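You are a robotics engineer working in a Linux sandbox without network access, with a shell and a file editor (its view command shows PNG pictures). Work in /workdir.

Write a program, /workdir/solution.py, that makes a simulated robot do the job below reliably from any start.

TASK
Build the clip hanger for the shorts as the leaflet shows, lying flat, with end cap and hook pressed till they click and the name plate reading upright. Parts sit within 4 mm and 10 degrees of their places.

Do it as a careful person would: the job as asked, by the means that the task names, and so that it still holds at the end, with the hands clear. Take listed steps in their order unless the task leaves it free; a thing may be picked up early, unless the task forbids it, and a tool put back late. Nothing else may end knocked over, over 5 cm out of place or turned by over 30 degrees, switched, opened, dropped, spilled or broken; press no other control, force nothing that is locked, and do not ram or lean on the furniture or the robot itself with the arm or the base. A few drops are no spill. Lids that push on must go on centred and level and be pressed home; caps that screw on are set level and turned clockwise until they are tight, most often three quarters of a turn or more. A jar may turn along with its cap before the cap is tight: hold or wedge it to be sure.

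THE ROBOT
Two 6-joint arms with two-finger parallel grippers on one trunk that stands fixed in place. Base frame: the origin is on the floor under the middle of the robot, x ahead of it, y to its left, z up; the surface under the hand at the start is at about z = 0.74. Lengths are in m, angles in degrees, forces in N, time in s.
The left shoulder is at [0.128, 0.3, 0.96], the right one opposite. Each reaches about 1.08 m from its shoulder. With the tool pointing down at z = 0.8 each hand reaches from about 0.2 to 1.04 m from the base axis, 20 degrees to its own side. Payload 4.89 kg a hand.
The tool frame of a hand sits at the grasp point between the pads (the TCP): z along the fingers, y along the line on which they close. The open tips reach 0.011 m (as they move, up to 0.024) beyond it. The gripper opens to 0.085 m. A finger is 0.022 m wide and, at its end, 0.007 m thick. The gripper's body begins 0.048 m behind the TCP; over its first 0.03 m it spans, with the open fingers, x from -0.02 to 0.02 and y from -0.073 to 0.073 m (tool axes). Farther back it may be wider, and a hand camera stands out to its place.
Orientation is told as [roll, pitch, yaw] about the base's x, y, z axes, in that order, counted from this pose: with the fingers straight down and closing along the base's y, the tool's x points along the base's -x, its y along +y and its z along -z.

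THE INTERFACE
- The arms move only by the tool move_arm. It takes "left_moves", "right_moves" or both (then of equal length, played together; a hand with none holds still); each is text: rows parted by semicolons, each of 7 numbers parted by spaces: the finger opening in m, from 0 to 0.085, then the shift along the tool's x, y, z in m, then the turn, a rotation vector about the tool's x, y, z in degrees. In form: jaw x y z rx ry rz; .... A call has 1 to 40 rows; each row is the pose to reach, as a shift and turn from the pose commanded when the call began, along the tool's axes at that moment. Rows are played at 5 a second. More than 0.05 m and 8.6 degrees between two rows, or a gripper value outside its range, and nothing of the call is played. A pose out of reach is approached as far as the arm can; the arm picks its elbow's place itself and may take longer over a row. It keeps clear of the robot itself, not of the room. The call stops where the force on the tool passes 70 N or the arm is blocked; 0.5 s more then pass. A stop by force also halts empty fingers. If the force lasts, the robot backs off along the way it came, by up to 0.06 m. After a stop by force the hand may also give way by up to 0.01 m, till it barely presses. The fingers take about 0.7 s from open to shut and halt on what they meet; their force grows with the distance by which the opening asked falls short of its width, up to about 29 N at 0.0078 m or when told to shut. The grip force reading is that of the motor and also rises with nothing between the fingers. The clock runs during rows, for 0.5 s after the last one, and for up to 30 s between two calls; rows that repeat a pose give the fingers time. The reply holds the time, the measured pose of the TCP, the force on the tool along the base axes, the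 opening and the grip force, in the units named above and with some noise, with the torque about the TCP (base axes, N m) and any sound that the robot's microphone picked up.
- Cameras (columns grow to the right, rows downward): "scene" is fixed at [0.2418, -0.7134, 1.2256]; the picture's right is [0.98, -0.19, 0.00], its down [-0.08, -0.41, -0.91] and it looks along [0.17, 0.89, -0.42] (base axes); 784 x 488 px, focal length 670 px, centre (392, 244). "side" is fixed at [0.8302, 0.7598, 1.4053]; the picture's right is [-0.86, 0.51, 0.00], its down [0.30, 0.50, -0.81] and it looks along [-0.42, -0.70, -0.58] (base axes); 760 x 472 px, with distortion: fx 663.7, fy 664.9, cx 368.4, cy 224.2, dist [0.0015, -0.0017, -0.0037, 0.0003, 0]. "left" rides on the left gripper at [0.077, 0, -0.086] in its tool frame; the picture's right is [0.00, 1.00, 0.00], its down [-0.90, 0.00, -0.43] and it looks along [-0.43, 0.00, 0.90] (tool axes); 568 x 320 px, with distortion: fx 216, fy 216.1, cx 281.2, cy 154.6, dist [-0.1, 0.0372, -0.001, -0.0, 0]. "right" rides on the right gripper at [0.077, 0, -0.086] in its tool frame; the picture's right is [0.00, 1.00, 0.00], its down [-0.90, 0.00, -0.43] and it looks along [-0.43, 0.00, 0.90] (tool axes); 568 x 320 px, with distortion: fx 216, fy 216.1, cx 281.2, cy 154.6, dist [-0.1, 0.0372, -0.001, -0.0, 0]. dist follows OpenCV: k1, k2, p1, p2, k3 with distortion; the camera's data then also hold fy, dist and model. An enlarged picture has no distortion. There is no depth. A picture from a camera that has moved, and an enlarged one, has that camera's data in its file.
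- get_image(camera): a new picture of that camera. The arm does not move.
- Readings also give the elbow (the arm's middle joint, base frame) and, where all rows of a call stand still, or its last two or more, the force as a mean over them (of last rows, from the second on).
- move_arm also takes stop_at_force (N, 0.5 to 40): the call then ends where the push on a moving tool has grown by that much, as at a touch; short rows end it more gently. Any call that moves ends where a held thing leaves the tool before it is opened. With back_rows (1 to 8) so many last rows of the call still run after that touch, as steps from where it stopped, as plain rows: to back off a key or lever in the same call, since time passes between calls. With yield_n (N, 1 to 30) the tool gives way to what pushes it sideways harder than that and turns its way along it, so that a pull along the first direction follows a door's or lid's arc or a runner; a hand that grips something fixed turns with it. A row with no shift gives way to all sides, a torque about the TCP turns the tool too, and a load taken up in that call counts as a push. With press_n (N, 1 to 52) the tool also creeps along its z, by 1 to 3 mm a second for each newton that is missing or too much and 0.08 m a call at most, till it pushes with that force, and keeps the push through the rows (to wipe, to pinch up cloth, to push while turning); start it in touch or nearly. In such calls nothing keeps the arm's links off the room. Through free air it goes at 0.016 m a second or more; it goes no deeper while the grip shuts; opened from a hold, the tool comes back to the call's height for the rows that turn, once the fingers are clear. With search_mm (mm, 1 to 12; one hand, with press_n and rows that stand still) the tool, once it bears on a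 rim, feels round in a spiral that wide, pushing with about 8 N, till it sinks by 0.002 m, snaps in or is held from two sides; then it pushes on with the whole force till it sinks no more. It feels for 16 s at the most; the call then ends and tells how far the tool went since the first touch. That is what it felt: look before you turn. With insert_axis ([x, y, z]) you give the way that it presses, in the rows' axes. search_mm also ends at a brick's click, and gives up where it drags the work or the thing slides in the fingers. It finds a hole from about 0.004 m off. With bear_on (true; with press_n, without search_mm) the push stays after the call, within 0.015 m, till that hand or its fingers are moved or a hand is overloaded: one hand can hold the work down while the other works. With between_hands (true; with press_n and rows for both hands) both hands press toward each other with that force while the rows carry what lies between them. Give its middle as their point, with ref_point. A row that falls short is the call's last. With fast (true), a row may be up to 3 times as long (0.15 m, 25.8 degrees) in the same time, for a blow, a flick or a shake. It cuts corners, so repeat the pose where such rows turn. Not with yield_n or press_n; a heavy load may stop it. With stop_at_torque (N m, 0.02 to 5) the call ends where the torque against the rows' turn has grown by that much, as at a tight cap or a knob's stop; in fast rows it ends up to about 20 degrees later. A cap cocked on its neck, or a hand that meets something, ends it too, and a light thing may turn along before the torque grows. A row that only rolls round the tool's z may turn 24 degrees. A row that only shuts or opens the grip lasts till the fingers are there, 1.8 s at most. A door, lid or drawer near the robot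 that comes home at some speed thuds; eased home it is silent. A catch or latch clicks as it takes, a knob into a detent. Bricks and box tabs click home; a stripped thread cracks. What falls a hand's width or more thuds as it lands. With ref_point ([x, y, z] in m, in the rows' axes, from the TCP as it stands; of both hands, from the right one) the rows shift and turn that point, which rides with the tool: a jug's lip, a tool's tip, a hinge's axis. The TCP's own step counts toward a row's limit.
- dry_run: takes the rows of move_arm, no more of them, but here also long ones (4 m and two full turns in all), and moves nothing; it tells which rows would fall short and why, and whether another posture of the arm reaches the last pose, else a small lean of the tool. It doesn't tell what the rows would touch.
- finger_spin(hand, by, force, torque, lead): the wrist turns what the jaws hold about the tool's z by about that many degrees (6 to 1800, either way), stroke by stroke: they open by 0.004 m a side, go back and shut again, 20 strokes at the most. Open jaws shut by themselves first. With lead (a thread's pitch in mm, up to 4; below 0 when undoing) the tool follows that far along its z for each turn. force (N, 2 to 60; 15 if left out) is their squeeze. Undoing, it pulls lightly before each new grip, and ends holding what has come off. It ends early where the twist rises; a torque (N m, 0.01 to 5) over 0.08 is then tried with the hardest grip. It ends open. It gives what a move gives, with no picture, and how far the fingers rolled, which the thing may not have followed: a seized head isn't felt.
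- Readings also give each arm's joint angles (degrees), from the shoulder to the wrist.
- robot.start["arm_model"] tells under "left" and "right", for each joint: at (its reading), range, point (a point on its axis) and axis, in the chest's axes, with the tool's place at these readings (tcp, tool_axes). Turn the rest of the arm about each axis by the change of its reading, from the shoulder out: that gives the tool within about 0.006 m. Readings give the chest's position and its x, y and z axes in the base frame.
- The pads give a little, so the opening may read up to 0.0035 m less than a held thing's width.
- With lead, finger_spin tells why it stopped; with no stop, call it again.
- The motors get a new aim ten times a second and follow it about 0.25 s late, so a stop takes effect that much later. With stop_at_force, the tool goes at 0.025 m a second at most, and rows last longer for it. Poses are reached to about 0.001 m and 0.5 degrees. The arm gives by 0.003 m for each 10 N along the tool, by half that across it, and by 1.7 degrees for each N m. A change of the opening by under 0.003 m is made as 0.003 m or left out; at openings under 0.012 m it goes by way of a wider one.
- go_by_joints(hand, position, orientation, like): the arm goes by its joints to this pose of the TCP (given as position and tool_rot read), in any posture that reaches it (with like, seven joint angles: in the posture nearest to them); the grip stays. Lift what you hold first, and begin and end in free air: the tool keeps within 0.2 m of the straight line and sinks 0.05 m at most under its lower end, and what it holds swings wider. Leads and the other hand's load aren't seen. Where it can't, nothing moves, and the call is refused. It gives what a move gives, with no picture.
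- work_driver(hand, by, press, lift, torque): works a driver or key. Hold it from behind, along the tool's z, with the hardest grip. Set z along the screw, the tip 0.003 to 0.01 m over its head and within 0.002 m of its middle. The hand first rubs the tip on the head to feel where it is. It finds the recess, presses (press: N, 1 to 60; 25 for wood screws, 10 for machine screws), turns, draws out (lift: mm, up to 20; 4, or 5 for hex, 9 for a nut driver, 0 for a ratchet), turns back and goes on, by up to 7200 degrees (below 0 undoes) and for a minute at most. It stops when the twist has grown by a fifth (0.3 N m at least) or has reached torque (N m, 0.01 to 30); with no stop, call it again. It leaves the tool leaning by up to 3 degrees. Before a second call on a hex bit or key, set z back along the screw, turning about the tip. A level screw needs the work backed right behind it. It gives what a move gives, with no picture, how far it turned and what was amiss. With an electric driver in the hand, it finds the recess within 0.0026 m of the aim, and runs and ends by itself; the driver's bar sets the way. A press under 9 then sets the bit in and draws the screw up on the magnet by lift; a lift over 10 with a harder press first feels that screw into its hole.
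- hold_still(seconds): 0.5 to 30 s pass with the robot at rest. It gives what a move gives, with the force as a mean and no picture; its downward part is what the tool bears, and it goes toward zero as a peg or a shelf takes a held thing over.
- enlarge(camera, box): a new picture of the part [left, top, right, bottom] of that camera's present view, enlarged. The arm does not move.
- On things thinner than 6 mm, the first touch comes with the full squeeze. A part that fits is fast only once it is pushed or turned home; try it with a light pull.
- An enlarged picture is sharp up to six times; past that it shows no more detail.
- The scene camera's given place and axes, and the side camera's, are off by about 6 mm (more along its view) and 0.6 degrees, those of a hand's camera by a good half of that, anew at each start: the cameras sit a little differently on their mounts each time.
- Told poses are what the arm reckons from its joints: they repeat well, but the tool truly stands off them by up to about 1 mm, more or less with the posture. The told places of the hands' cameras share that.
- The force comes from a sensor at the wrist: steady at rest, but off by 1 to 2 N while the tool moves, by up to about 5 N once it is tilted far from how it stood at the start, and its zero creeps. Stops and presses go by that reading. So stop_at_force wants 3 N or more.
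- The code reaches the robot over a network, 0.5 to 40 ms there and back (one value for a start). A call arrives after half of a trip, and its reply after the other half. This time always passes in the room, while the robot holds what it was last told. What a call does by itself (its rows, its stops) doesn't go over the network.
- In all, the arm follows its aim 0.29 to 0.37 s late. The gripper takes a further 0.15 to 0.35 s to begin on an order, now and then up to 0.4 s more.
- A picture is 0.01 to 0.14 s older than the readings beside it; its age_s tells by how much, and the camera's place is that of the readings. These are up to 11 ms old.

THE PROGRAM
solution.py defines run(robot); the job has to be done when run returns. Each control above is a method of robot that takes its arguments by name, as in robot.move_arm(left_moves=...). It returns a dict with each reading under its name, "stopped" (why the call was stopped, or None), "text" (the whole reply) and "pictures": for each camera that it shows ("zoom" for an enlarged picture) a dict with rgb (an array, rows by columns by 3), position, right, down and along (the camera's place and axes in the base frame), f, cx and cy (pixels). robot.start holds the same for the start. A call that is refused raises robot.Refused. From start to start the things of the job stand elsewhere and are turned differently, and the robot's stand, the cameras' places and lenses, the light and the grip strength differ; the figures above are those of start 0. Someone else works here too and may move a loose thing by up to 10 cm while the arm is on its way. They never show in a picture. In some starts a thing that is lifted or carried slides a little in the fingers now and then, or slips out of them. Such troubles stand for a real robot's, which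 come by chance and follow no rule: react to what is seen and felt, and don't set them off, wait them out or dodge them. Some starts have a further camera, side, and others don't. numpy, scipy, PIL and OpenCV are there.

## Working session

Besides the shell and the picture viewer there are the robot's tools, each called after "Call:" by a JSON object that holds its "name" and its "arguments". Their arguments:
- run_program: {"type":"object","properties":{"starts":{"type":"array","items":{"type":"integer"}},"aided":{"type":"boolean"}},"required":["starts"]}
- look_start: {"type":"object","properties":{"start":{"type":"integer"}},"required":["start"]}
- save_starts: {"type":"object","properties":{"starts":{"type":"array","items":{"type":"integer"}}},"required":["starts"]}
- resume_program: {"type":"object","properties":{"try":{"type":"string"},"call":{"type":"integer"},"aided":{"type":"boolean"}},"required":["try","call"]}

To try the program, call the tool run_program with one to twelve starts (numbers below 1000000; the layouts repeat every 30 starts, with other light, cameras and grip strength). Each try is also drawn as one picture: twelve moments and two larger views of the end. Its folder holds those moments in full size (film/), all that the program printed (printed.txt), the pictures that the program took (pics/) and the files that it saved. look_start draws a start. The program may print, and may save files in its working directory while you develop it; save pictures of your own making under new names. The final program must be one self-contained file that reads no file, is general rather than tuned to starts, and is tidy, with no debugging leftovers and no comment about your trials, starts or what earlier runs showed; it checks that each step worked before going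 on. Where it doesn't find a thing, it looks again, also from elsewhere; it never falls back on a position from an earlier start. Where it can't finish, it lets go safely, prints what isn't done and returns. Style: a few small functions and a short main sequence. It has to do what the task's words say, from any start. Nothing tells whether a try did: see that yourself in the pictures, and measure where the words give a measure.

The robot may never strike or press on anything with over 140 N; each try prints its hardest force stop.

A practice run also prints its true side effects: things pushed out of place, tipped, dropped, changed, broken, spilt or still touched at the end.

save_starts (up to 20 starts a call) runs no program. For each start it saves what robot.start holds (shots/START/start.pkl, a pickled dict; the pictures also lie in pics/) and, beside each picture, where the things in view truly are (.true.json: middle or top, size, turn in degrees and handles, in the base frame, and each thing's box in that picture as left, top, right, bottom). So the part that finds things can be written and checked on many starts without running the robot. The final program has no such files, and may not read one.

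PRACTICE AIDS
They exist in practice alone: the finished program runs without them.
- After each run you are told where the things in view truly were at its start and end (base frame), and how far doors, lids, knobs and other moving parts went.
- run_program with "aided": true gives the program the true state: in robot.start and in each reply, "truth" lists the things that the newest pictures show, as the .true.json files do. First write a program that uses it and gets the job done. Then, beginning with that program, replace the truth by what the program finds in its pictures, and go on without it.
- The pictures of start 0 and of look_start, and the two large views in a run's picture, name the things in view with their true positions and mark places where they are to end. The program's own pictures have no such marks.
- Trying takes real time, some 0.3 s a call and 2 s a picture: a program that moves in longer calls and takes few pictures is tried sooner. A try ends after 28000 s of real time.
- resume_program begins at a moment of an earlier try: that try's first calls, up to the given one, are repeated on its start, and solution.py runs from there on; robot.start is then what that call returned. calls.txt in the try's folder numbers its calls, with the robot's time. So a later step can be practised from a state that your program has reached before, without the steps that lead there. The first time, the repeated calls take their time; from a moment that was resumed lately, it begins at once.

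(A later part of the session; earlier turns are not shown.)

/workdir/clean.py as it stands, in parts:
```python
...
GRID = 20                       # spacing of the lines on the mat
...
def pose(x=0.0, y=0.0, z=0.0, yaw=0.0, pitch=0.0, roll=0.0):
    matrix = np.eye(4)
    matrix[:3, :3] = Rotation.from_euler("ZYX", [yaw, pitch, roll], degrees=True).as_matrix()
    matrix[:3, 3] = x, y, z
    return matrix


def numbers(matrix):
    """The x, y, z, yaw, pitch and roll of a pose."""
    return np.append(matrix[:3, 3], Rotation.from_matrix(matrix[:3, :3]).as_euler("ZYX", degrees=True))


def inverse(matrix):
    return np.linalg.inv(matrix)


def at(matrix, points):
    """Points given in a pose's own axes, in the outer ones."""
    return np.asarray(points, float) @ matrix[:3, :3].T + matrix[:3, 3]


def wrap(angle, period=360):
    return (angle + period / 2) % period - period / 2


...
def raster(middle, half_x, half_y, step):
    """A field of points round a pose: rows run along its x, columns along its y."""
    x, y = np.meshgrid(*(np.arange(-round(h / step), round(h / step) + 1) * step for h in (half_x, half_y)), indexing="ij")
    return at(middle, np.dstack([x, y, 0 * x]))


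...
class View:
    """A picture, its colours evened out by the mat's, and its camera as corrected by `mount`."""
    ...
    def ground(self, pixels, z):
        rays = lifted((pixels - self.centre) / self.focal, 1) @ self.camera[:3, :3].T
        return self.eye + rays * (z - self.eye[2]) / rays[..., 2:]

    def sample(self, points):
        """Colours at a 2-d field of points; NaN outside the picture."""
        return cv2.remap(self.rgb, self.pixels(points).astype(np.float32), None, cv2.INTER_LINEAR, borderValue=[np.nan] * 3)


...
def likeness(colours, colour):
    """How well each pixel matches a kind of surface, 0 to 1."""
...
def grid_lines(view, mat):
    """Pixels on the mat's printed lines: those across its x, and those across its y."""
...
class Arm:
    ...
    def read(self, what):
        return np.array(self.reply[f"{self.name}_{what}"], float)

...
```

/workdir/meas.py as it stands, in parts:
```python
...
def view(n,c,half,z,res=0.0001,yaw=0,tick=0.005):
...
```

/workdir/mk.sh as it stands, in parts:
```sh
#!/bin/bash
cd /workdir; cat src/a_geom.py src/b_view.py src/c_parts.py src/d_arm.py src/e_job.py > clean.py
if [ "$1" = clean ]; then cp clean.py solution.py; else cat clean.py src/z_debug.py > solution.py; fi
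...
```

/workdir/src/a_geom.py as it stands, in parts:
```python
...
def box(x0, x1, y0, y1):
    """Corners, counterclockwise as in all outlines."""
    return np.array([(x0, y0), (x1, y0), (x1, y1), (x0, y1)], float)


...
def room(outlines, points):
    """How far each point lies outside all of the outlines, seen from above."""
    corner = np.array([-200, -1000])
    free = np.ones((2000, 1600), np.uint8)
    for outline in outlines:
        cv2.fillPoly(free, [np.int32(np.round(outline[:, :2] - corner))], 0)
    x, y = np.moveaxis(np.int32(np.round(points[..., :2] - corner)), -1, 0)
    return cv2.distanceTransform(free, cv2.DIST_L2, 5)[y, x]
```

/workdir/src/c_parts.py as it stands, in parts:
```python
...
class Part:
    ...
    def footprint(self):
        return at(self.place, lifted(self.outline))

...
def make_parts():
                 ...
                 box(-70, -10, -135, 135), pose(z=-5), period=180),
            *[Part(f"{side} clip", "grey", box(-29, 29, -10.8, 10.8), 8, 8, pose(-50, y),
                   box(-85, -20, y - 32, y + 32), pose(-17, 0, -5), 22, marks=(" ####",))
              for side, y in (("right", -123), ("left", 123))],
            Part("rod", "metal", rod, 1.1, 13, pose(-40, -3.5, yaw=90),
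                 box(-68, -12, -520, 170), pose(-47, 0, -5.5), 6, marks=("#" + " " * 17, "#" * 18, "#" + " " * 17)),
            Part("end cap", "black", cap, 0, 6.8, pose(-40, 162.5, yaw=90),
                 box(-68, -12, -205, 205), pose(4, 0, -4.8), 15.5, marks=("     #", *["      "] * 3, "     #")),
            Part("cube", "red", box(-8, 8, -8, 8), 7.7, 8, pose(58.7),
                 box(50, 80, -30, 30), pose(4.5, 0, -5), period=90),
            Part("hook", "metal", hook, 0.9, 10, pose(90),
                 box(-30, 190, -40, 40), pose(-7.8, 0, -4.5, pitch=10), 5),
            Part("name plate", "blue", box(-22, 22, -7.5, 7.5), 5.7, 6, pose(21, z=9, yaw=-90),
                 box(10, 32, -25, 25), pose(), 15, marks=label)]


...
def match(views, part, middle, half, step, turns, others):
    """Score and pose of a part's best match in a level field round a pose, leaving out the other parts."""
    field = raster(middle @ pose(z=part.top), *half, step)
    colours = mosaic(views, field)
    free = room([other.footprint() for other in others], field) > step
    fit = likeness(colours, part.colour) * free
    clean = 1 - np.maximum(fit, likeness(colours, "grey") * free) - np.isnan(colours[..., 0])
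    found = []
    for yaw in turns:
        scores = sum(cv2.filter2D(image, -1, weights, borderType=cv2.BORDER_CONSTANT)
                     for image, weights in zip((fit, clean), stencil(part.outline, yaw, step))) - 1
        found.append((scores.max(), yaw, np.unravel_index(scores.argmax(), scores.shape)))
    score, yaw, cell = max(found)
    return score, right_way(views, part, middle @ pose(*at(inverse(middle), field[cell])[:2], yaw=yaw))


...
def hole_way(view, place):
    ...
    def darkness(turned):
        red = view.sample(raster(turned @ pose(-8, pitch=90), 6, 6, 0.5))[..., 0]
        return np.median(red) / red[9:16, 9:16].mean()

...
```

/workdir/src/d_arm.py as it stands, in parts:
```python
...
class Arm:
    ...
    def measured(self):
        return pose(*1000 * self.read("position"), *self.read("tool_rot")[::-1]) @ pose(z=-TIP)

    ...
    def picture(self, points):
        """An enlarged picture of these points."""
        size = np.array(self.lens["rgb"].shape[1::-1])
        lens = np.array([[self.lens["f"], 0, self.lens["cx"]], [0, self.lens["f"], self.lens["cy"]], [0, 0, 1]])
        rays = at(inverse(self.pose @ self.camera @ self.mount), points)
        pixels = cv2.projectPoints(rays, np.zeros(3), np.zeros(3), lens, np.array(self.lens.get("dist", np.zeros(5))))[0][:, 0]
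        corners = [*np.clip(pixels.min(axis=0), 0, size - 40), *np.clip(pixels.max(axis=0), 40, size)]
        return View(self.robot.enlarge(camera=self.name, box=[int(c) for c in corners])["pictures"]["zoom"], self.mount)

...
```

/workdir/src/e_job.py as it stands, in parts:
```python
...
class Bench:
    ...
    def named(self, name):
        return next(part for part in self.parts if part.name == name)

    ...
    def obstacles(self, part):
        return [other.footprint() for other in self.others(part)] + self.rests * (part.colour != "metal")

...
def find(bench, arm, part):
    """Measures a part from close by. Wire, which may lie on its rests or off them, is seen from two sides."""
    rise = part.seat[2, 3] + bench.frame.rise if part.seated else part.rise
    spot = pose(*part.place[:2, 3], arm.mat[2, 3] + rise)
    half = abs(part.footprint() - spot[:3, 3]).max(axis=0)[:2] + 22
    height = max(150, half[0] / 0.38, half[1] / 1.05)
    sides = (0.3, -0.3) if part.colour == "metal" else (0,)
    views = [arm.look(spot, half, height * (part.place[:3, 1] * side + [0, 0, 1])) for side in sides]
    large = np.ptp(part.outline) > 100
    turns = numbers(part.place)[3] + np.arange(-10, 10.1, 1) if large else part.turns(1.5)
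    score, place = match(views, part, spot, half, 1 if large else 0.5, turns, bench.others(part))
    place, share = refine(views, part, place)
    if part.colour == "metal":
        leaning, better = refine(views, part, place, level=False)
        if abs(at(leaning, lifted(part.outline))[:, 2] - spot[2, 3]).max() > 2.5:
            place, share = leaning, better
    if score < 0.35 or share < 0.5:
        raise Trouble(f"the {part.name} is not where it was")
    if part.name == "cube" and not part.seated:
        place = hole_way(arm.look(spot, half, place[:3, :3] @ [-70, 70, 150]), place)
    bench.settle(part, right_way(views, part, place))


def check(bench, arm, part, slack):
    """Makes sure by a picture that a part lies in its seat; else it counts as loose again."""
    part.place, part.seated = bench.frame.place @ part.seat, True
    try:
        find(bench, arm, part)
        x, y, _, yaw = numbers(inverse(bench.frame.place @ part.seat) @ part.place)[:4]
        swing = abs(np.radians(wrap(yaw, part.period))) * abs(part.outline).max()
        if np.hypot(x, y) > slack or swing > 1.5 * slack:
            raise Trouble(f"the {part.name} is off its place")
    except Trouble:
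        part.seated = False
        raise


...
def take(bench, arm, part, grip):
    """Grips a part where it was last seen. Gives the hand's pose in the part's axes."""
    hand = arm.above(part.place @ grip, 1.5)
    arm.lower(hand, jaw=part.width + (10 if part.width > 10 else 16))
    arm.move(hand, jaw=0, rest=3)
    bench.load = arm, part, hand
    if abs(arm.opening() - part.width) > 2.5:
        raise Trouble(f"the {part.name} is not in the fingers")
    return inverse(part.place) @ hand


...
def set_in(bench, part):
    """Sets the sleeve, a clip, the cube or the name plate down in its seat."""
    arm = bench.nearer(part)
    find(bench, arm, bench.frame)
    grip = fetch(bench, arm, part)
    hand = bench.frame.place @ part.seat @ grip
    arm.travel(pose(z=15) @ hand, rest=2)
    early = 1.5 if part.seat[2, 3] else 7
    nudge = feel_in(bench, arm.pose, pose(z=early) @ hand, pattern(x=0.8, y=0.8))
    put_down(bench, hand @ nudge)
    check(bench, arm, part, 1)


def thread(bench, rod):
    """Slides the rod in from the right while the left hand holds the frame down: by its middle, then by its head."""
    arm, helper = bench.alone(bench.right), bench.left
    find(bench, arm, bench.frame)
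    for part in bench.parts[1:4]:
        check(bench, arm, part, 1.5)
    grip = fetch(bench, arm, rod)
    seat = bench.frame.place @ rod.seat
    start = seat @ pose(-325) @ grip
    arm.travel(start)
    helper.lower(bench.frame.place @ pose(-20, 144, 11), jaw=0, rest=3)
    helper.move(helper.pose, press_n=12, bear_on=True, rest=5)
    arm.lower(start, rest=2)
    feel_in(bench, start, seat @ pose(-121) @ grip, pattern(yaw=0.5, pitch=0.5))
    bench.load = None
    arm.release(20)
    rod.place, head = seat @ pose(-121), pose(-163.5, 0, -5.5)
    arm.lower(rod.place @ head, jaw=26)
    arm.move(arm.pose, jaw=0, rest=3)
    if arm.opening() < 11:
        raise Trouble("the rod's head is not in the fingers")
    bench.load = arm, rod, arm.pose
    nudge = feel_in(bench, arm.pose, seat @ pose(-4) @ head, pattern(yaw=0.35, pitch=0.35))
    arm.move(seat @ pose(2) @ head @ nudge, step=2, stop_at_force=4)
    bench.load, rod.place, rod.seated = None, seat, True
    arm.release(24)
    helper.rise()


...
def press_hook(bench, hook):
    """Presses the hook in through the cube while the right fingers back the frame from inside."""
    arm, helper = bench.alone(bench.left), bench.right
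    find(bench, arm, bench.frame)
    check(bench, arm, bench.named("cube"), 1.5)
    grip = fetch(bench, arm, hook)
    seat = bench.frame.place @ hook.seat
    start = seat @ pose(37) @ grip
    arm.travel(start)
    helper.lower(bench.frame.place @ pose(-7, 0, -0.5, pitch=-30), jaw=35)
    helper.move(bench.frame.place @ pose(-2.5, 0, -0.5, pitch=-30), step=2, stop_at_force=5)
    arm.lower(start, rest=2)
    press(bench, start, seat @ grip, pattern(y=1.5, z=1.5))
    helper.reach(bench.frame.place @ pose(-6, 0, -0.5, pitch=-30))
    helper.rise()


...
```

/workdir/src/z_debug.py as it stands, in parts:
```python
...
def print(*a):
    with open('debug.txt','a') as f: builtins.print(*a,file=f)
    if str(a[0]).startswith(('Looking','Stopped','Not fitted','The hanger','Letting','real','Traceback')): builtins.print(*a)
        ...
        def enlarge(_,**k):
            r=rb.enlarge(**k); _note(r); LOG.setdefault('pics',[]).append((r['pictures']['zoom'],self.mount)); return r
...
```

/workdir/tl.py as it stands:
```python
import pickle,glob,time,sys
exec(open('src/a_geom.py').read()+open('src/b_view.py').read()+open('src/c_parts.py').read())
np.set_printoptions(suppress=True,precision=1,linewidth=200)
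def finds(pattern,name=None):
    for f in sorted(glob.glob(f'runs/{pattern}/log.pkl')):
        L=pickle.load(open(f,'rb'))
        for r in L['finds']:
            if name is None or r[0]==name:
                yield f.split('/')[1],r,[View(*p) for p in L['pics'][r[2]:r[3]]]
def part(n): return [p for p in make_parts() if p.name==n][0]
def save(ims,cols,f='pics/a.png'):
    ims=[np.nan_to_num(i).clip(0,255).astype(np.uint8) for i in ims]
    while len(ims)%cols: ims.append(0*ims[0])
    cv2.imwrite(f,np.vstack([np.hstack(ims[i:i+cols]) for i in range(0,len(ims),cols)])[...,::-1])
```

View /workdir/runs/019_start5/film.png

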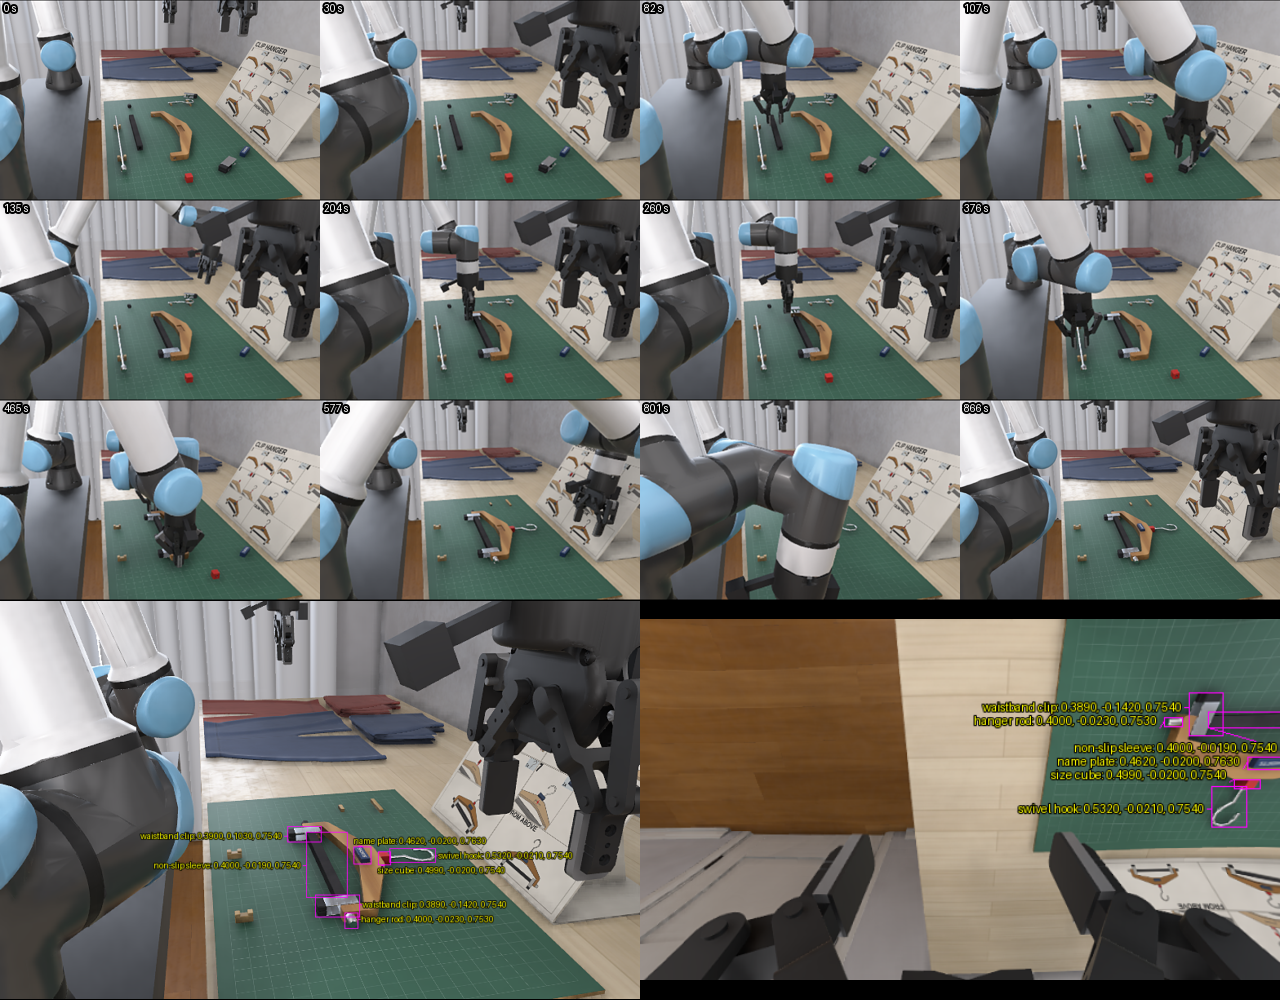

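```bash
cd /workdir && cat > t14.py <<'EOF'
from tl import *
np.set_printoptions(precision=2)
for f in sorted(glob.glob(f'runs/{sys.argv[1]}/log.pkl')):
    L=pickle.load(open(f,'rb'))
    mats={r[1]:r[6] for r in L['finds']}
    mounts={'left':L['pics'][[r for r in L['finds'] if r[1]=='left'][0][2]][1],'right':L['pics'][[r for r in L['finds'] if r[1]=='right'][0][2]][1]}
    fr=np.array(L['finds'][0][7]['centre'])*1000
    print(f, fr)
    items=[('left','cal',i) for i in range(1,7)]+[('right','cal',i) for i in range(7,13)]+[(r[1],r[0],r[2]) for r in L['finds'][:int(sys.argv[2])]]
    for arm,name,i in sorted(items,key=lambda t:t[0]):
        v=View(L['pics'][i][0],mounts[arm]); mat=mats[arm]
        lines=list(grid_lines(v,mat))
        c=v.ground(np.array(v.rgb.shape[1::-1])/2,746)
        P=[v.ground(l,mat[2,3]) for l in lines]
        if min(map(len,P))<30: continue
        ph=[np.angle(np.exp(2j*np.pi*(P[a][:,a]-fr[a])/GRID).mean())/2/np.pi*GRID for a in (0,1)]
        def mis(g):
            return np.concatenate([wrap(P[0][:,0]-fr[0]-g[0]-g[2]*(P[0][:,0]-c[0])/100+g[3]*(P[0][:,1]-c[1])/57.3,20),wrap(P[1][:,1]-fr[1]-g[1]-g[2]*(P[1][:,1]-c[1])/100-g[3]*(P[1][:,0]-c[0])/57.3,20)])
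        s=least_squares(mis,[*ph,0,0],loss='arctan',f_scale=0.4)
        print(f'  {arm:5} {name:10} eye {v.eye.round()} yaw {np.degrees(np.arctan2(v.camera[1,0],v.camera[0,0])):6.0f} off {s.x[:2]} scale% {s.x[2]:.2f} rot {s.x[3]:.2f} res {np.median(abs(mis(s.x))):.2f}')
EOF
python3 t14.py '019_start[45]' 16
```

```text
runs/019_start4/log.pkl [590. -70. 754.]
  left  cal        eye [539. 152. 998.] yaw     90 off [2.73 0.15] scale% -0.08 rot 0.11 res 0.09
  left  cal        eye [687. 133. 907.] yaw     90 off [2.82 0.59] scale% -0.14 rot 0.10 res 0.05
  left  cal        eye [597. -88. 900.] yaw     90 off [3.32 0.05] scale% -0.29 rot 0.08 res 0.10
  left  cal        eye [633.  40. 899.] yaw    120 off [2.8  0.31] scale% 0.11 rot 0.11 res 0.11
  left  cal        eye [639.  72. 899.] yaw     40 off [2.88 0.4 ] scale% 0.03 rot 0.12 res 0.10
  left  cal        eye [668.  74. 898.] yaw    -30 off [2.9  0.33] scale% 0.10 rot 0.08 res 0.09
  left  frame      eye [594. -70. 934.] yaw     90 off [2.65 0.29] scale% -0.08 rot 0.10 res 0.11
  left  left clip  eye [649. 257. 894.] yaw     90 off [2.75 0.14] scale% -0.26 rot 0.11 res 0.05
  left  left clip  eye [545.  54. 894.] yaw     90 off [2.75 0.36] scale% 0.28 rot 0.11 res 0.06
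  left  frame      eye [596. -70. 934.] yaw     90 off [2.72 0.27] scale% -0.12 rot 0.08 res 0.11
  left  left clip  eye [546.  55. 894.] yaw     90 off [2.85 0.33] scale% 0.12 rot 0.10 res 0.06
  right cal        eye [ 531. -290. 1007.] yaw     90 off [ 1.85 -0.93] scale% -0.14 rot -0.08 res 0.08
  right cal        eye [ 682. -270.  919.] yaw     90 off [ 1.98 -0.87] scale% -0.20 rot -0.09 res 0.05
  right cal        eye [586. -49. 908.] yaw     90 off [ 2.26 -0.88] scale% 0.17 rot -0.09 res 0.12
  right cal        eye [ 624. -173.  908.] yaw     60 off [ 1.98 -0.89] scale% 0.11 rot -0.06 res 0.08
  right cal        eye [ 634. -214.  909.] yaw    140 off [ 1.94 -0.93] scale% -0.00 rot -0.08 res 0.07
  right cal        eye [ 671. -217.  908.] yaw   -150 off [ 2.05 -0.9 ] scale% -0.00 rot -0.08 res 0.09
  right frame      eye [588. -71. 947.] yaw     90 off [ 2.15 -0.76] scale% -0.13 rot -0.09 res 0.10
  right sleeve     eye [463. -44. 907.] yaw     90 off [ 2.04 -0.84] scale% -0.06 rot -0.13 res 0.10
  right frame      eye [590. -74. 947.] yaw     90 off [ 2.11 -1.08] scale% -0.08 rot -0.12 res 0.10
  right sleeve     eye [544. -66. 908.] yaw     90 off [ 2.2  -0.92] scale% -0.13 rot -0.11 res 0.11
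  right sleeve     eye [547. -72. 907.] yaw     90 off [ 1.98 -0.83] scale% -0.17 rot -0.09 res 0.08
  right frame      eye [588. -72. 947.] yaw     90 off [ 1.94 -1.05] scale% -0.03 rot -0.09 res 0.10
  right right clip eye [ 731. -202.  911.] yaw     90 off [ 2.1  -0.77] scale% 0.14 rot -0.09 res 0.05
  right right clip eye [ 536. -196.  907.] yaw     90 off [ 2.09 -0.85] scale% 0.12 rot -0.08 res 0.07
  right frame      eye [587. -74. 947.] yaw     90 off [ 2.   -0.98] scale% -0.26 rot -0.10 res 0.10
  right right clip eye [ 539. -198.  907.] yaw     90 off [ 1.86 -1.04] scale% -0.03 rot -0.08 res 0.07
  right right clip eye [ 538. -195.  907.] yaw     90 off [ 2.  -1.1] scale% -0.08 rot -0.11 res 0.06
runs/019_start5/log.pkl [440. -20. 754.]
  left  cal        eye [ 385.  197. 1002.] yaw     90 off [2.37 1.13] scale% -0.25 rot 0.11 res 0.09
  left  cal        eye [534. 177. 913.] yaw     90 off [2.36 1.18] scale% -0.04 rot 0.12 res 0.06
  left  cal        eye [442. -43. 903.] yaw     90 off [2.77 1.38] scale% -0.10 rot 0.06 res 0.05
  left  cal        eye [482.  82. 903.] yaw    120 off [2.62 1.2 ] scale% 0.27 rot 0.09 res 0.10
  left  cal        eye [484. 123. 903.] yaw     40 off [2.43 1.26] scale% 0.18 rot 0.09 res 0.10
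  left  cal        eye [519. 130. 903.] yaw    -30 off [2.54 1.11] scale% 0.14 rot 0.08 res 0.07
  left  frame      eye [439. -23. 942.] yaw     90 off [2.66 1.  ] scale% 0.01 rot 0.09 res 0.10
  left  left clip  eye [596. 290. 924.] yaw     90 off [2.68 0.85] scale% -0.02 rot 0.10 res 0.04
  left  left clip  eye [390. 101. 902.] yaw     90 off [2.61 1.12] scale% 0.06 rot 0.06 res 0.07
  left  frame      eye [441. -23. 942.] yaw     90 off [2.48 1.2 ] scale% 0.03 rot 0.09 res 0.08
  left  left clip  eye [391. 100. 902.] yaw     90 off [2.62 1.15] scale% 0.05 rot 0.08 res 0.06
  left  left clip  eye [390. 101. 902.] yaw     90 off [2.42 1.3 ] scale% 0.16 rot 0.08 res 0.06
  left  frame      eye [438. -23. 942.] yaw     90 off [2.4 1.2] scale% -0.00 rot 0.10 res 0.10
  left  left clip  eye [388. 101. 901.] yaw     90 off [2.52 1.35] scale% 0.13 rot 0.09 res 0.07
  left  left clip  eye [390. 101. 902.] yaw     90 off [2.68 1.14] scale% 0.22 rot 0.09 res 0.06
  left  frame      eye [441. -25. 949.] yaw     90 off [2.57 1.16] scale% 0.01 rot 0.10 res 0.09
  right cal        eye [ 390. -242. 1000.] yaw     90 off [ 2.21 -0.57] scale% -0.15 rot 0.14 res 0.10
  right cal        eye [ 539. -222.  910.] yaw     90 off [ 2.2  -0.48] scale% -0.14 rot 0.15 res 0.04
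  right cal        eye [447.  -1. 903.] yaw     90 off [ 1.58 -0.21] scale% 0.20 rot 0.14 res 0.10
  right cal        eye [ 483. -129.  901.] yaw     60 off [ 2.06 -0.29] scale% 0.11 rot 0.16 res 0.06
  right cal        eye [ 491. -160.  901.] yaw    139 off [ 1.89 -0.52] scale% 0.04 rot 0.14 res 0.04
  right cal        eye [ 520. -162.  901.] yaw   -151 off [ 2.   -0.21] scale% 0.03 rot 0.16 res 0.07
  right frame      eye [446. -22. 939.] yaw     90 off [ 2.08 -0.38] scale% -0.05 rot 0.13 res 0.09
  right sleeve     eye [320.   6. 900.] yaw     90 off [ 1.93 -0.63] scale% 0.17 rot 0.14 res 0.09
  right sleeve     eye [404. -21. 899.] yaw     90 off [ 2.12 -0.32] scale% -0.07 rot 0.13 res 0.06
  right frame      eye [444. -22. 941.] yaw     90 off [ 2.12 -0.36] scale% -0.04 rot 0.13 res 0.08
  right right clip eye [ 528. -232.  900.] yaw     90 off [ 2.11 -0.32] scale% -0.07 rot 0.14 res 0.04
  right right clip eye [ 395. -144.  899.] yaw     89 off [ 2.34 -0.24] scale% 0.14 rot 0.15 res 0.06
```

```bash
cd /workdir && ls runs/019_start5/pics | head -20; ls runs/019_start5/pics | wc -l; ls shots; cat runs/019_start5/pics/$(ls runs/019_start5/pics | grep -m1 left.json)
```

```text
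000_left.json
000_left.png
000_right.json
000_right.png
000_scene.json
000_scene.png
000_side.json
000_side.png
003_zoom.json
003_zoom.png
007_zoom.json
007_zoom.png
009_zoom.json
009_zoom.png
012_zoom.json
012_zoom.png
014_zoom.json
014_zoom.png
017_zoom.json
017_zoom.png
240
0
1
10
11
12
13
14
15
16
17
18
19
2
3
4
5
6
7
8
9
{"position": [0.4299, 0.333, 1.1561], "right": [0.0005, 1.0, -0.0], "down": [0.9024, -0.0005, 0.431], "along": [0.431, -0.0002, -0.9024], "f": 216.0, "cx": 281.2, "cy": 154.6, "fy": 216.1, "dist": [-0.1, 0.0372, -0.001, -0.0, 0], "model": "radial", "age_s": 0.03}
```

```bash
cd /workdir && cat > t15.py <<'EOF'
from tl import *
import json,re
ims=[]
for s in (0,1,3,4,5,6):
  for arm in ('left','right'):
    d=f'runs/019_start{s}'
    J=json.load(open(f'{d}/pics/000_{arm}.json')); im=cv2.imread(f'{d}/pics/000_{arm}.png')[...,::-1]
    m=re.search(arm+r' mount \[(.*?)\]',open(d+'/debug.txt').read()); M=pose(*eval(m[1]))
    # camera in tool axes
    C=np.eye(4); C[:3,3]=77,0,-86; a=np.arctan2(.431,.9024); C[:3,:3]=np.array([[0,1,0],[-np.cos(a),0,-np.sin(a)],[-np.sin(a),0,np.cos(a)]]).T
    K=np.array([[J['f'],0,J['cx']],[0,J['fy'],J['cy']],[0,0,1]])
    tiles=[]
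    for sy in (-1,1):
        # plane x=+11 (finger's face toward the camera); y across, z down
        y,z=np.meshgrid(np.arange(-10,10,.125)+sy*45,np.arange(-5,16,.125))
        P=np.dstack([0*y+11,y,z]).reshape(-1,3)
        px=cv2.projectPoints(at(inverse(C@M),P),np.zeros(3),np.zeros(3),K,np.array(J['dist'],float))[0].reshape(*y.shape,2).astype(np.float32)
        t=cv2.remap(np.ascontiguousarray(im),px,None,cv2.INTER_CUBIC).astype(np.float32)
        t=255*(t/255)**0.6
        t[:,int((10-sy*2.5)/.125)][::3]=255,0,0; t[int(16/.125)][::3]=255,0,0
        tiles.append(t)
    ims.append(np.hstack(tiles+[np.zeros((len(t),8,3))]))
save(ims,4)
EOF
python3 t15.py
```

```text
(no output)
```

View /workdir/pics/a.png

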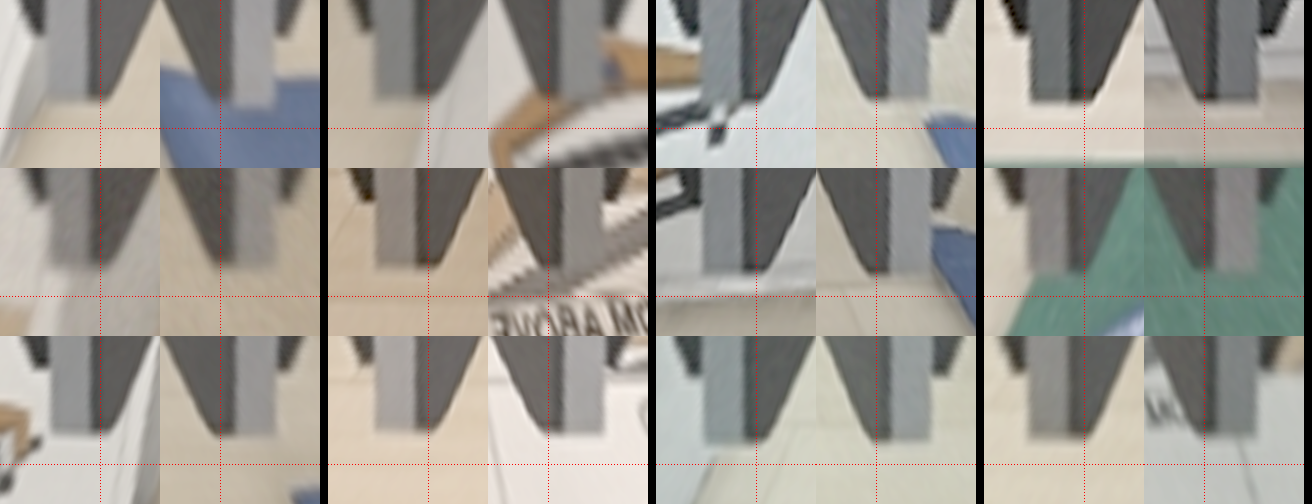

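```bash
cd /workdir && python3 t14.py '019_start[0136]' 12 | grep -v "right [a-bd-z]" | cut -c1-110
```

```text
runs/019_start0/log.pkl [440.  80. 754.]
  left  cal        eye [ 370.  297. 1002.] yaw     90 off [ 2.24 -1.39] scale% -0.19 rot 0.00 res 0.11
  left  cal        eye [519. 277. 912.] yaw     90 off [ 2.33 -1.48] scale% -0.09 rot 0.02 res 0.05
  left  cal        eye [427.  57. 903.] yaw     90 off [ 2.36 -1.75] scale% -0.14 rot -0.02 res 0.09
  left  cal        eye [464. 181. 903.] yaw    120 off [ 2.01 -1.57] scale% 0.35 rot -0.05 res 0.10
  left  cal        eye [472. 220. 903.] yaw     40 off [ 2.26 -1.31] scale% 0.17 rot 0.00 res 0.10
  left  cal        eye [506. 223. 903.] yaw    -30 off [ 2.21 -1.42] scale% 0.02 rot -0.02 res 0.08
  left  frame      eye [440.  79. 941.] yaw     90 off [ 2.23 -1.34] scale% 0.01 rot 0.01 res 0.09
  left  left clip  eye [372. 285. 901.] yaw     90 off [ 2.41 -1.21] scale% -0.29 rot -0.01 res 0.06
  left  left clip  eye [389. 201. 901.] yaw     90 off [ 2.34 -1.41] scale% 0.19 rot 0.00 res 0.07
  left  frame      eye [442.  79. 940.] yaw     90 off [ 2.21 -1.76] scale% -0.03 rot -0.01 res 0.09
  left  left clip  eye [390. 201. 901.] yaw     90 off [ 2.39 -1.45] scale% 0.17 rot -0.00 res 0.07
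  left  left clip  eye [389. 200. 900.] yaw     90 off [ 2.36 -1.23] scale% 0.06 rot -0.00 res 0.06
  right cal        eye [ 372. -137. 1004.] yaw     90 off [ 1.48 -0.31] scale% -0.10 rot -0.01 res 0.07
  right cal        eye [ 521. -117.  913.] yaw     90 off [ 1.52 -0.48] scale% -0.04 rot 0.02 res 0.03
  right cal        eye [427. 103. 905.] yaw     90 off [ 1.51 -0.43] scale% 0.11 rot -0.06 res 0.12
  right cal        eye [467. -24. 903.] yaw     60 off [ 1.51 -0.01] scale% -0.02 rot -0.00 res 0.08
  right cal        eye [468. -61. 903.] yaw    140 off [ 1.48 -0.26] scale% 0.05 rot -0.03 res 0.05
  right cal        eye [499. -69. 904.] yaw   -150 off [ 1.48 -0.33] scale% 0.06 rot 0.02 res 0.08
runs/019_start1/log.pkl [490. -20. 754.]
  left  cal        eye [ 431.  196. 1003.] yaw     90 off [ 3.26 -0.34] scale% -0.16 rot -0.06 res 0.12
  left  cal        eye [581. 176. 914.] yaw     90 off [ 3.2  -0.17] scale% -0.07 rot -0.07 res 0.06
  left  cal        eye [487. -43. 904.] yaw     90 off [ 3.03 -0.52] scale% -0.30 rot -0.07 res 0.08
  left  cal        eye [526.  81. 904.] yaw    120 off [ 3.05 -0.19] scale% 0.25 rot -0.11 res 0.12
  left  cal        eye [532. 119. 904.] yaw     40 off [ 3.16 -0.43] scale% 0.18 rot -0.03 res 0.10
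  left  cal        eye [566. 122. 904.] yaw    -30 off [ 3.09 -0.19] scale% 0.27 rot -0.10 res 0.11
  left  frame      eye [492. -19. 940.] yaw     90 off [ 3.1  -0.51] scale% 0.10 rot -0.10 res 0.12
  left  left clip  eye [432. 309. 901.] yaw     90 off [ 3.5  -0.69] scale% -0.18 rot -0.06 res 0.04
  left  left clip  eye [443. 103. 902.] yaw     90 off [ 3.36 -0.47] scale% 0.31 rot -0.07 res 0.07
  left  frame      eye [494. -20. 940.] yaw     90 off [ 2.88 -0.51] scale% -0.01 rot -0.08 res 0.11
  left  left clip  eye [444. 105. 902.] yaw     90 off [ 2.88 -0.2 ] scale% 0.19 rot -0.10 res 0.06
  left  left clip  eye [443. 103. 902.] yaw     90 off [ 3.19 -0.39] scale% 0.37 rot -0.07 res 0.07
  right cal        eye [ 429. -241. 1006.] yaw     90 off [ 1.81 -0.6 ] scale% -0.02 rot 0.01 res 0.09
  right cal        eye [ 580. -221.  917.] yaw     90 off [ 1.86 -0.48] scale% -0.08 rot -0.02 res 0.06
  right cal        eye [485.  -1. 907.] yaw     90 off [ 1.88 -0.65] scale% -0.06 rot 0.03 res 0.11
  right cal        eye [ 525. -126.  907.] yaw     60 off [ 1.85 -0.4 ] scale% -0.01 rot 0.04 res 0.07
  right cal        eye [ 528. -166.  907.] yaw    140 off [ 1.75 -0.62] scale% 0.05 rot -0.00 res 0.07
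  right cal        eye [ 563. -172.  907.] yaw   -150 off [ 1.81 -0.43] scale% 0.09 rot -0.00 res 0.09
runs/019_start3/log.pkl [490.  30. 754.]
  left  cal        eye [ 428.  251. 1000.] yaw     90 off [3.72 1.12] scale% -0.13 rot -0.04 res 0.15
  left  cal        eye [578. 231. 912.] yaw     90 off [3.75 1.34] scale% -0.32 rot 0.00 res 0.07
  left  cal        eye [486.  10. 901.] yaw     90 off [3.68 0.85] scale% -0.32 rot -0.12 res 0.09
  left  cal        eye [522. 135. 901.] yaw    120 off [3.6  1.08] scale% 0.31 rot -0.10 res 0.12
  left  cal        eye [531. 176. 901.] yaw     40 off [3.58 1.11] scale% 0.02 rot -0.05 res 0.12
  left  cal        eye [569. 179. 901.] yaw    -30 off [3.68 0.93] scale% 0.13 rot -0.05 res 0.09
  left  frame      eye [488.  31. 939.] yaw     90 off [3.69 1.09] scale% -0.06 rot -0.05 res 0.13
  left  left clip  eye [648. 171. 933.] yaw     90 off [3.83 1.3 ] scale% 0.00 rot -0.04 res 0.05
  left  left clip  eye [440. 155. 899.] yaw     90 off [3.7  0.94] scale% 0.15 rot -0.05 res 0.08
  right cal        eye [ 432. -190. 1004.] yaw     90 off [ 2.1  -0.35] scale% -0.09 rot -0.02 res 0.09
  right cal        eye [ 582. -170.  913.] yaw     90 off [ 2.21 -0.3 ] scale% -0.30 rot -0.00 res 0.04
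  right cal        eye [488.  50. 906.] yaw     90 off [ 2.16 -0.04] scale% 0.26 rot -0.03 res 0.11
  right cal        eye [527. -77. 905.] yaw     60 off [ 1.97 -0.36] scale% 0.02 rot 0.01 res 0.08
  right cal        eye [ 533. -111.  904.] yaw    140 off [ 2.15 -0.21] scale% 0.12 rot -0.01 res 0.04
  right cal        eye [ 564. -115.  905.] yaw   -150 off [ 2.12 -0.47] scale% 0.12 rot 0.03 res 0.07
  right cube       eye [ 459. -210.  902.] yaw     90 off [2.24 0.01] scale% -0.15 rot 0.00 res 0.03
runs/019_start6/log.pkl [490. -70. 754.]
  left  cal        eye [ 429.  150. 1005.] yaw     90 off [ 1.58 -0.92] scale% -0.25 rot 0.05 res 0.10
  left  cal        eye [579. 130. 915.] yaw     90 off [ 1.55 -0.76] scale% -0.17 rot 0.10 res 0.06
  left  cal        eye [485. -90. 905.] yaw     90 off [ 1.77 -0.95] scale% -0.21 rot -0.04 res 0.07
  left  cal        eye [522.  34. 906.] yaw    120 off [ 1.5  -1.06] scale% 0.35 rot 0.01 res 0.10
  left  cal        eye [533.  72. 906.] yaw     40 off [ 1.77 -0.73] scale% 0.06 rot 0.04 res 0.13
  left  cal        eye [568.  71. 905.] yaw    -30 off [ 1.49 -0.8 ] scale% 0.23 rot 0.03 res 0.08
  right cal        eye [ 429. -292. 1009.] yaw     90 off [1.9  0.16] scale% -0.13 rot -0.03 res 0.10
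  right cal        eye [ 581. -272.  919.] yaw     90 off [2.1  0.31] scale% -0.27 rot -0.02 res 0.07
  right cal        eye [484. -52. 909.] yaw     90 off [2.24 0.39] scale% 0.15 rot -0.10 res 0.13
  right cal        eye [ 522. -177.  909.] yaw     60 off [1.98 0.4 ] scale% 0.06 rot -0.04 res 0.10
  right cal        eye [ 531. -215.  910.] yaw    140 off [2.08 0.08] scale% -0.02 rot -0.04 res 0.07
  right cal        eye [ 565. -219.  910.] yaw   -150 off [2.   0.26] scale% 0.19 rot -0.01 res 0.08
```

```bash
cd /workdir && cat > t16.py <<'EOF'
from tl import *
np.set_printoptions(precision=2)
for s in range(10):
    S=pickle.load(open(f'shots/{s}/start.pkl','rb'))
    o=[]
    for a in ('left','right'):
        H=pose(*1000*np.array(S[a+'_position']),*S[a+'_tool_rot'][::-1])
        o.append(numbers(inverse(H)@View(S['pictures'][a]).told))
    print(s,*o)
EOF
python3 t16.py; head -c 1500 runs/019_start5/calls.txt
```

```text
0 [-76.6   -1.73  86.    90.09  -0.05 154.51] [-76.75  -0.2   86.23  90.12  -0.05 154.53]
1 [-75.7    0.08  86.2   89.91   0.   154.58] [-76.7   -0.1   86.6   89.88   0.03 154.56]
2 [-78.6    0.2   86.3   90.04   0.05 154.59] [-76.8    0.3   86.5   90.07   0.05 154.6 ]
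3 [-75.4    0.3   86.3   90.    -0.05 154.5 ] [-76.8   -0.3   86.3   89.98  -0.03 154.44]
4 [-75.75   0.    85.97  89.98   0.04 154.5 ] [-76.6   -0.3   86.3   89.99   0.06 154.48]
5 [-75.7    1.1   86.    89.97  -0.   154.47] [-76.6   -0.4   86.3   90.01   0.01 154.44]
6 [-77.4   -1.6   86.3   90.07  -0.06 154.4 ] [-77.     0.3   86.2   90.05  -0.07 154.4 ]
7 [-78.7    0.1   86.    90.04   0.06 154.49] [-77.05   0.18  86.17  89.99   0.02 154.44]
8 [-77.5    1.7   86.2   90.02   0.01 154.51] [-76.9   -0.15  86.3   90.05   0.05 154.5 ]
9 [-75.7   -0.1   86.1   90.09   0.09 154.39] [-76.9    0.2   86.2   90.03   0.08 154.45]
1 2.0 s move_arm
2 4.3 s move_arm
3 4.4 s enlarge
4 7.9 s move_arm
5 10.8 s move_arm
6 10.9 s enlarge
7 12.8 s move_arm
8 12.8 s enlarge
9 15.2 s move_arm
10 15.2 s enlarge
11 17.3 s move_arm
12 17.4 s enlarge
13 20.9 s move_arm
14 20.9 s enlarge
15 24.3 s move_arm
16 24.3 s enlarge
17 30.1 s move_arm
18 32.8 s move_arm
19 32.8 s enlarge
20 34.8 s move_arm
21 34.8 s enlarge
22 37.1 s move_arm
23 37.2 s enlarge
24 39.3 s move_arm
25 39.3 s enlarge
26 42.9 s move_arm
27 42.9 s enlarge
28 46.2 s move_arm
29 46.2 s enlarge
30 52.7 s move_arm
31 52.7 s enlarge
32 55.0 s move_arm
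33 55.0 s enlarge
34 58.2 s move_arm
35 58.2 s enlarge
36 60.5 s move_arm
37 60.5 s enlarge
38 74.9 s move_arm
39 74.9 s enlarge
40 77.6 s move_arm
41 77.6 s enlarge
42 81.6 s move_arm
43 83.7 s move_arm
44 85.2 s move_arm
45 86.3 s move_arm
46 88.1 s move_arm
47 89.2 s move_arm
48 90.9 s move_arm
49 92.5 s move_arm
50 94.2 s move_arm
51 95.3 s move_arm
52 99.0 s move_arm
53 99.1 s enlarge
54 101.1 s move_arm
55 101.1 s enlarge
56 104.0 s move_arm
57 104.0 s enlarge
58 107.0 s move_arm
59 109.1 s move_arm
60 111.2 s move_arm
61 112.3 s move_arm
62 114.7 s move_arm
63 115.8 s move_arm
64 117.7 s move_arm
65 119.2 s move_arm
66 120.9 s move_arm
67 122.0 s move_arm
68 123.6 s move_arm
69 123.6 s enlarge
70 127.5 s move_arm
71 131.4 s move_arm
72 131.4 s enlarge
73 135.1 s move_arm
74 135.1 s enlarge
75 141.3 s move_arm
76 143.4 s move_arm
77 144.9 s move_arm
78 146.0 s move_arm
79 151.3 s move_arm
80 152.4 s 
```

```bash
cd /workdir && cp -r src old/src_019 && cat > t12.py <<'EOF'
from tl import *
for run,r,views in finds('01[89]*','cube'):
    if len(views)<2: continue
    P=r[5]; P=P@pose(yaw=(numbers(P)[3]%90)-numbers(P)[3]); v=views[1]
    for k in range(4):
        if at(inverse(P),v.eye)[0]<0 and at(inverse(P),v.eye)[1]>0: break
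        P=P@pose(yaw=90)
    walls=[v.sample(raster(P@pose(yaw=y)@pose(-8,pitch=90),6,6,0.5)) for y in (0,-90)]
    np.set_printoptions(precision=2)
    print(run,r[2],[(np.median(w,axis=(0,1))/w[9:16,9:16].mean(axis=(0,1)),round(float(likeness(w,'red').mean()),2),np.median(w,axis=(0,1)).round()) for w in walls])
EOF
python3 t12.py 2>&1 | tail -30; grep -n "heard\|enlarge" old/*.py | head -5
```

```text
019_start0 33 [(array([1.12, 1.26, 1.09], dtype=float32), 0.99, array([133.,  43.,  35.], dtype=float32)), (array([1., 1., 1.], dtype=float32), 1.0, array([162.,  45.,  37.], dtype=float32))]
019_start0 53 [(array([1.  , 1.02, 1.02], dtype=float32), 1.0, array([137.,  44.,  36.], dtype=float32)), (array([1.46, 2.01, 1.85], dtype=float32), 1.0, array([151.,  44.,  36.], dtype=float32))]
019_start1 42 [(array([1.13, 1.25, 1.05], dtype=float32), 0.97, array([93., 34., 27.], dtype=float32)), (array([1.  , 1.  , 1.01], dtype=float32), 0.97, array([87., 34., 27.], dtype=float32))]
019_start1 50 [(array([1., 1., 1.], dtype=float32), 0.0, array([182., 161., 111.], dtype=float32)), (array([1.06, 1.06, 1.06], dtype=float32), 0.41, array([66., 29., 22.], dtype=float32))]
019_start1 57 [(array([1., 1., 1.], dtype=float32), 0.0, array([180., 158., 108.], dtype=float32)), (array([1.07, 1.05, 1.06], dtype=float32), 0.16, array([65., 31., 24.], dtype=float32))]
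019_start1 64 [(array([1., 1., 1.], dtype=float32), 0.0, array([181., 160., 111.], dtype=float32)), (array([1.06, 1.04, 1.05], dtype=float32), 0.37, array([66., 29., 22.], dtype=float32))]
019_start1 71 [(array([1., 1., 1.], dtype=float32), 0.0, array([184., 161., 111.], dtype=float32)), (array([1.09, 1.08, 1.08], dtype=float32), 0.42, array([67., 29., 22.], dtype=float32))]
019_start1 78 [(array([1., 1., 1.], dtype=float32), 0.0, array([178., 158., 109.], dtype=float32)), (array([1.07, 1.05, 1.05], dtype=float32), 0.19, array([65., 31., 24.], dtype=float32))]
019_start1 85 [(array([1., 1., 1.], dtype=float32), 0.0, array([182., 160., 111.], dtype=float32)), (array([1.07, 1.05, 1.07], dtype=float32), 0.4, array([66., 29., 22.], dtype=float32))]
019_start1 92 [(array([1., 1., 1.], dtype=float32), 0.0, array([182., 160., 111.], dtype=float32)), (array([1.06, 1.05, 1.06], dtype=float32), 0.35, array([66., 29., 22.], dtype=float32))]
019_start1 99 [(array([1., 1., 1.], dtype=float32), 0.0, array([179., 158., 108.], dtype=float32)), (array([1.05, 1.05, 1.05], dtype=float32), 0.17, array([66., 32., 24.], dtype=float32))]
019_start1 106 [(array([1., 1., 1.], dtype=float32), 0.0, array([182., 160., 110.], dtype=float32)), (array([1.05, 1.04, 1.06], dtype=float32), 0.46, array([66., 28., 22.], dtype=float32))]
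019_start1 113 [(array([1., 1., 1.], dtype=float32), 0.0, array([183., 161., 110.], dtype=float32)), (array([1.07, 1.06, 1.07], dtype=float32), 0.42, array([66., 28., 21.], dtype=float32))]
019_start3 26 [(array([1.19, 1.31, 1.14], dtype=float32), 0.99, array([133.,  43.,  35.], dtype=float32)), (array([1.  , 1.02, 1.03], dtype=float32), 1.0, array([137.,  40.,  32.], dtype=float32))]
019_start3 37 [(array([1.  , 1.01, 1.  ], dtype=float32), 1.0, array([130.,  43.,  35.], dtype=float32)), (array([1.63, 2.69, 2.55], dtype=float32), 0.99, array([128.,  40.,  32.], dtype=float32))]
019_start4 46 [(array([1.19, 1.28, 1.13], dtype=float32), 0.99, array([139.,  44.,  37.], dtype=float32)), (array([1.  , 1.01, 1.02], dtype=float32), 1.0, array([132.,  42.,  35.], dtype=float32))]
019_start4 57 [(array([1.  , 1.02, 1.02], dtype=float32), 1.0, array([133.,  43.,  36.], dtype=float32)), (array([1.25, 1.47, 1.29], dtype=float32), 0.98, array([122.,  42.,  35.], dtype=float32))]
019_start5 47 [(array([1.13, 1.31, 1.13], dtype=float32), 0.99, array([124.,  46.,  37.], dtype=float32)), (array([0.99, 1.  , 1.  ], dtype=float32), 1.0, array([103.,  37.,  29.], dtype=float32))]
019_start5 58 [(array([1.  , 1.  , 1.01], dtype=float32), 0.99, array([130.,  47.,  38.], dtype=float32)), (array([1.49, 2.52, 2.27], dtype=float32), 0.99, array([102.,  38.,  31.], dtype=float32))]
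019_start6 40 [(array([1.14, 1.29, 1.08], dtype=float32), 0.98, array([92., 33., 26.], dtype=float32)), (array([1., 1., 1.], dtype=float32), 0.83, array([87., 36., 28.], dtype=float32))]
019_start6 51 [(array([1.  , 1.01, 1.02], dtype=float32), 1.0, array([95., 33., 25.], dtype=float32)), (array([1.55, 3.04, 2.83], dtype=float32), 0.96, array([90., 34., 27.], dtype=float32))]
old/a_core_m.py:254:        """An enlarged picture of these points, or of all that lies above the fingers in the view."""
old/a_core_m.py:262:        reply = self.robot.enlarge(camera=self.name, box=[int(value) for value in corners.ravel()])
old/t_mech4.py:23:        if abs(L.read('force')[0])>28 or 'heard' in L.reply: break
old/t_mech5.py:15:        if abs(L.read('force')[0])>30 or 'heard' in L.reply: break
old/t_mech7.py:15:        if abs(L.read('force')[0])>30 or 'heard' in L.reply: break
```

```bash
cd /workdir && python3 - <<'EOF'
import re
def sub(f,a,b,n=1):
    s=open(f).read(); assert s.count(a)>=1,(f,a); open(f,'w').write(s.replace(a,b) if n==0 else s.replace(a,b,n))
A,B,C,D,E=['src/'+x for x in ('a_geom.py','b_view.py','c_parts.py','d_arm.py','e_job.py')]
sub(A,'''    x, y = np.moveaxis(np.int32(np.round(points[..., :2] - corner)), -1, 0)''',
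'''    x, y = np.moveaxis(np.int32(np.round(np.clip(points[..., :2] - corner, 0, [1599, 1999]))), -1, 0)''')
# camera place from the hand's readings
sub(D,'''        return View(self.robot.enlarge(camera=self.name, box=[int(c) for c in corners])["pictures"]["zoom"], self.mount)''',
'''        zoom = self.robot.enlarge(camera=self.name, box=[int(c) for c in corners])["pictures"]["zoom"]
        return View({**zoom, "position": (self.measured() @ self.camera)[:3, 3] / 1000}, self.mount)''')
sub(D,'''"""An enlarged picture of these points."""''','''"""An enlarged picture of these points. The camera's place is reckoned from the hand's, so the two agree."""''')
# cube
sub(C,'''pose(58.7),
                 box(50, 80, -30, 30), pose(4.5, 0, -5), period=90)''','''pose(59.5),
                 box(50, 80, -30, 30), pose(4.5, 0, -5), period=180)''')
sub(C,'''        red = view.sample(raster(turned @ pose(-8, pitch=90), 6, 6, 0.5))[..., 0]
        return np.median(red) / red[9:16, 9:16].mean()''','''        wall = view.sample(raster(turned @ pose(-8, pitch=90), 6, 6, 0.5))[..., 1]
        return np.median(wall) / wall[9:16, 9:16].mean()''')
sub(E,'''    if part.name == "cube" and not part.seated:
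        place = hole_way''','''    if part.name == "cube":
        place = max((place @ pose(yaw=yaw) for yaw in (0, 90, 180, 270)),
                    key=lambda turned: room(bench.obstacles(part), at(turned, [(-20, 8, 0), (-8, 20, 0)])).min())
        place = hole_way''')
sub(C,'''    free = room([other.footprint() for other in others], field) > step''','''    free = room([other.footprint() for other in others if other.colour != "wood"], field) > step''')
sub(E,'''        if np.hypot(x, y) > slack or swing > 1.5 * slack:''','''        if np.hypot(x, y) + swing > slack:''')
sub(E,'''    check(bench, arm, part, 1)''','''    check(bench, arm, part, 1.6)''')
sub(E,'''check(bench, arm, part, 1.5)''','''check(bench, arm, part, 2.2)''')
sub(E,'''check(bench, arm, bench.named("cube"), 1.5)''','''check(bench, arm, bench.named("cube"), 2.2)''')
sub(E,'''    return inverse(part.place) @ hand
''','''    x, _, z = at(inverse(hand), arm.measured()[:3, 3])
    return inverse(part.place) @ hand @ pose(x, 0, z)
''')
EOF
grep -n "others(part)" src/*.py
```

```text
src/e_job.py:30:        return [other.footprint() for other in self.others(part)] + self.rests * (part.colour != "metal")
src/e_job.py:38:        for other in self.others(part) if part is self.frame else ():
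src/e_job.py:53:        bench.settle(part, match(views, part, field, (270, 460), 2, part.turns(4), bench.others(part))[1])
src/e_job.py:72:    score, place = match(views, part, spot, half, 1 if large else 0.5, turns, bench.others(part))
src/e_job.py:161:    for other in bench.others(part):
src/z_debug.py:52:        LOG['finds'].append((part.name,arm.name,n,len(LOG.get('pics',[])),before,part.place,arm.mat,t,part.seated,[(o.name,o.place) for o in bench.others(part)]))
```

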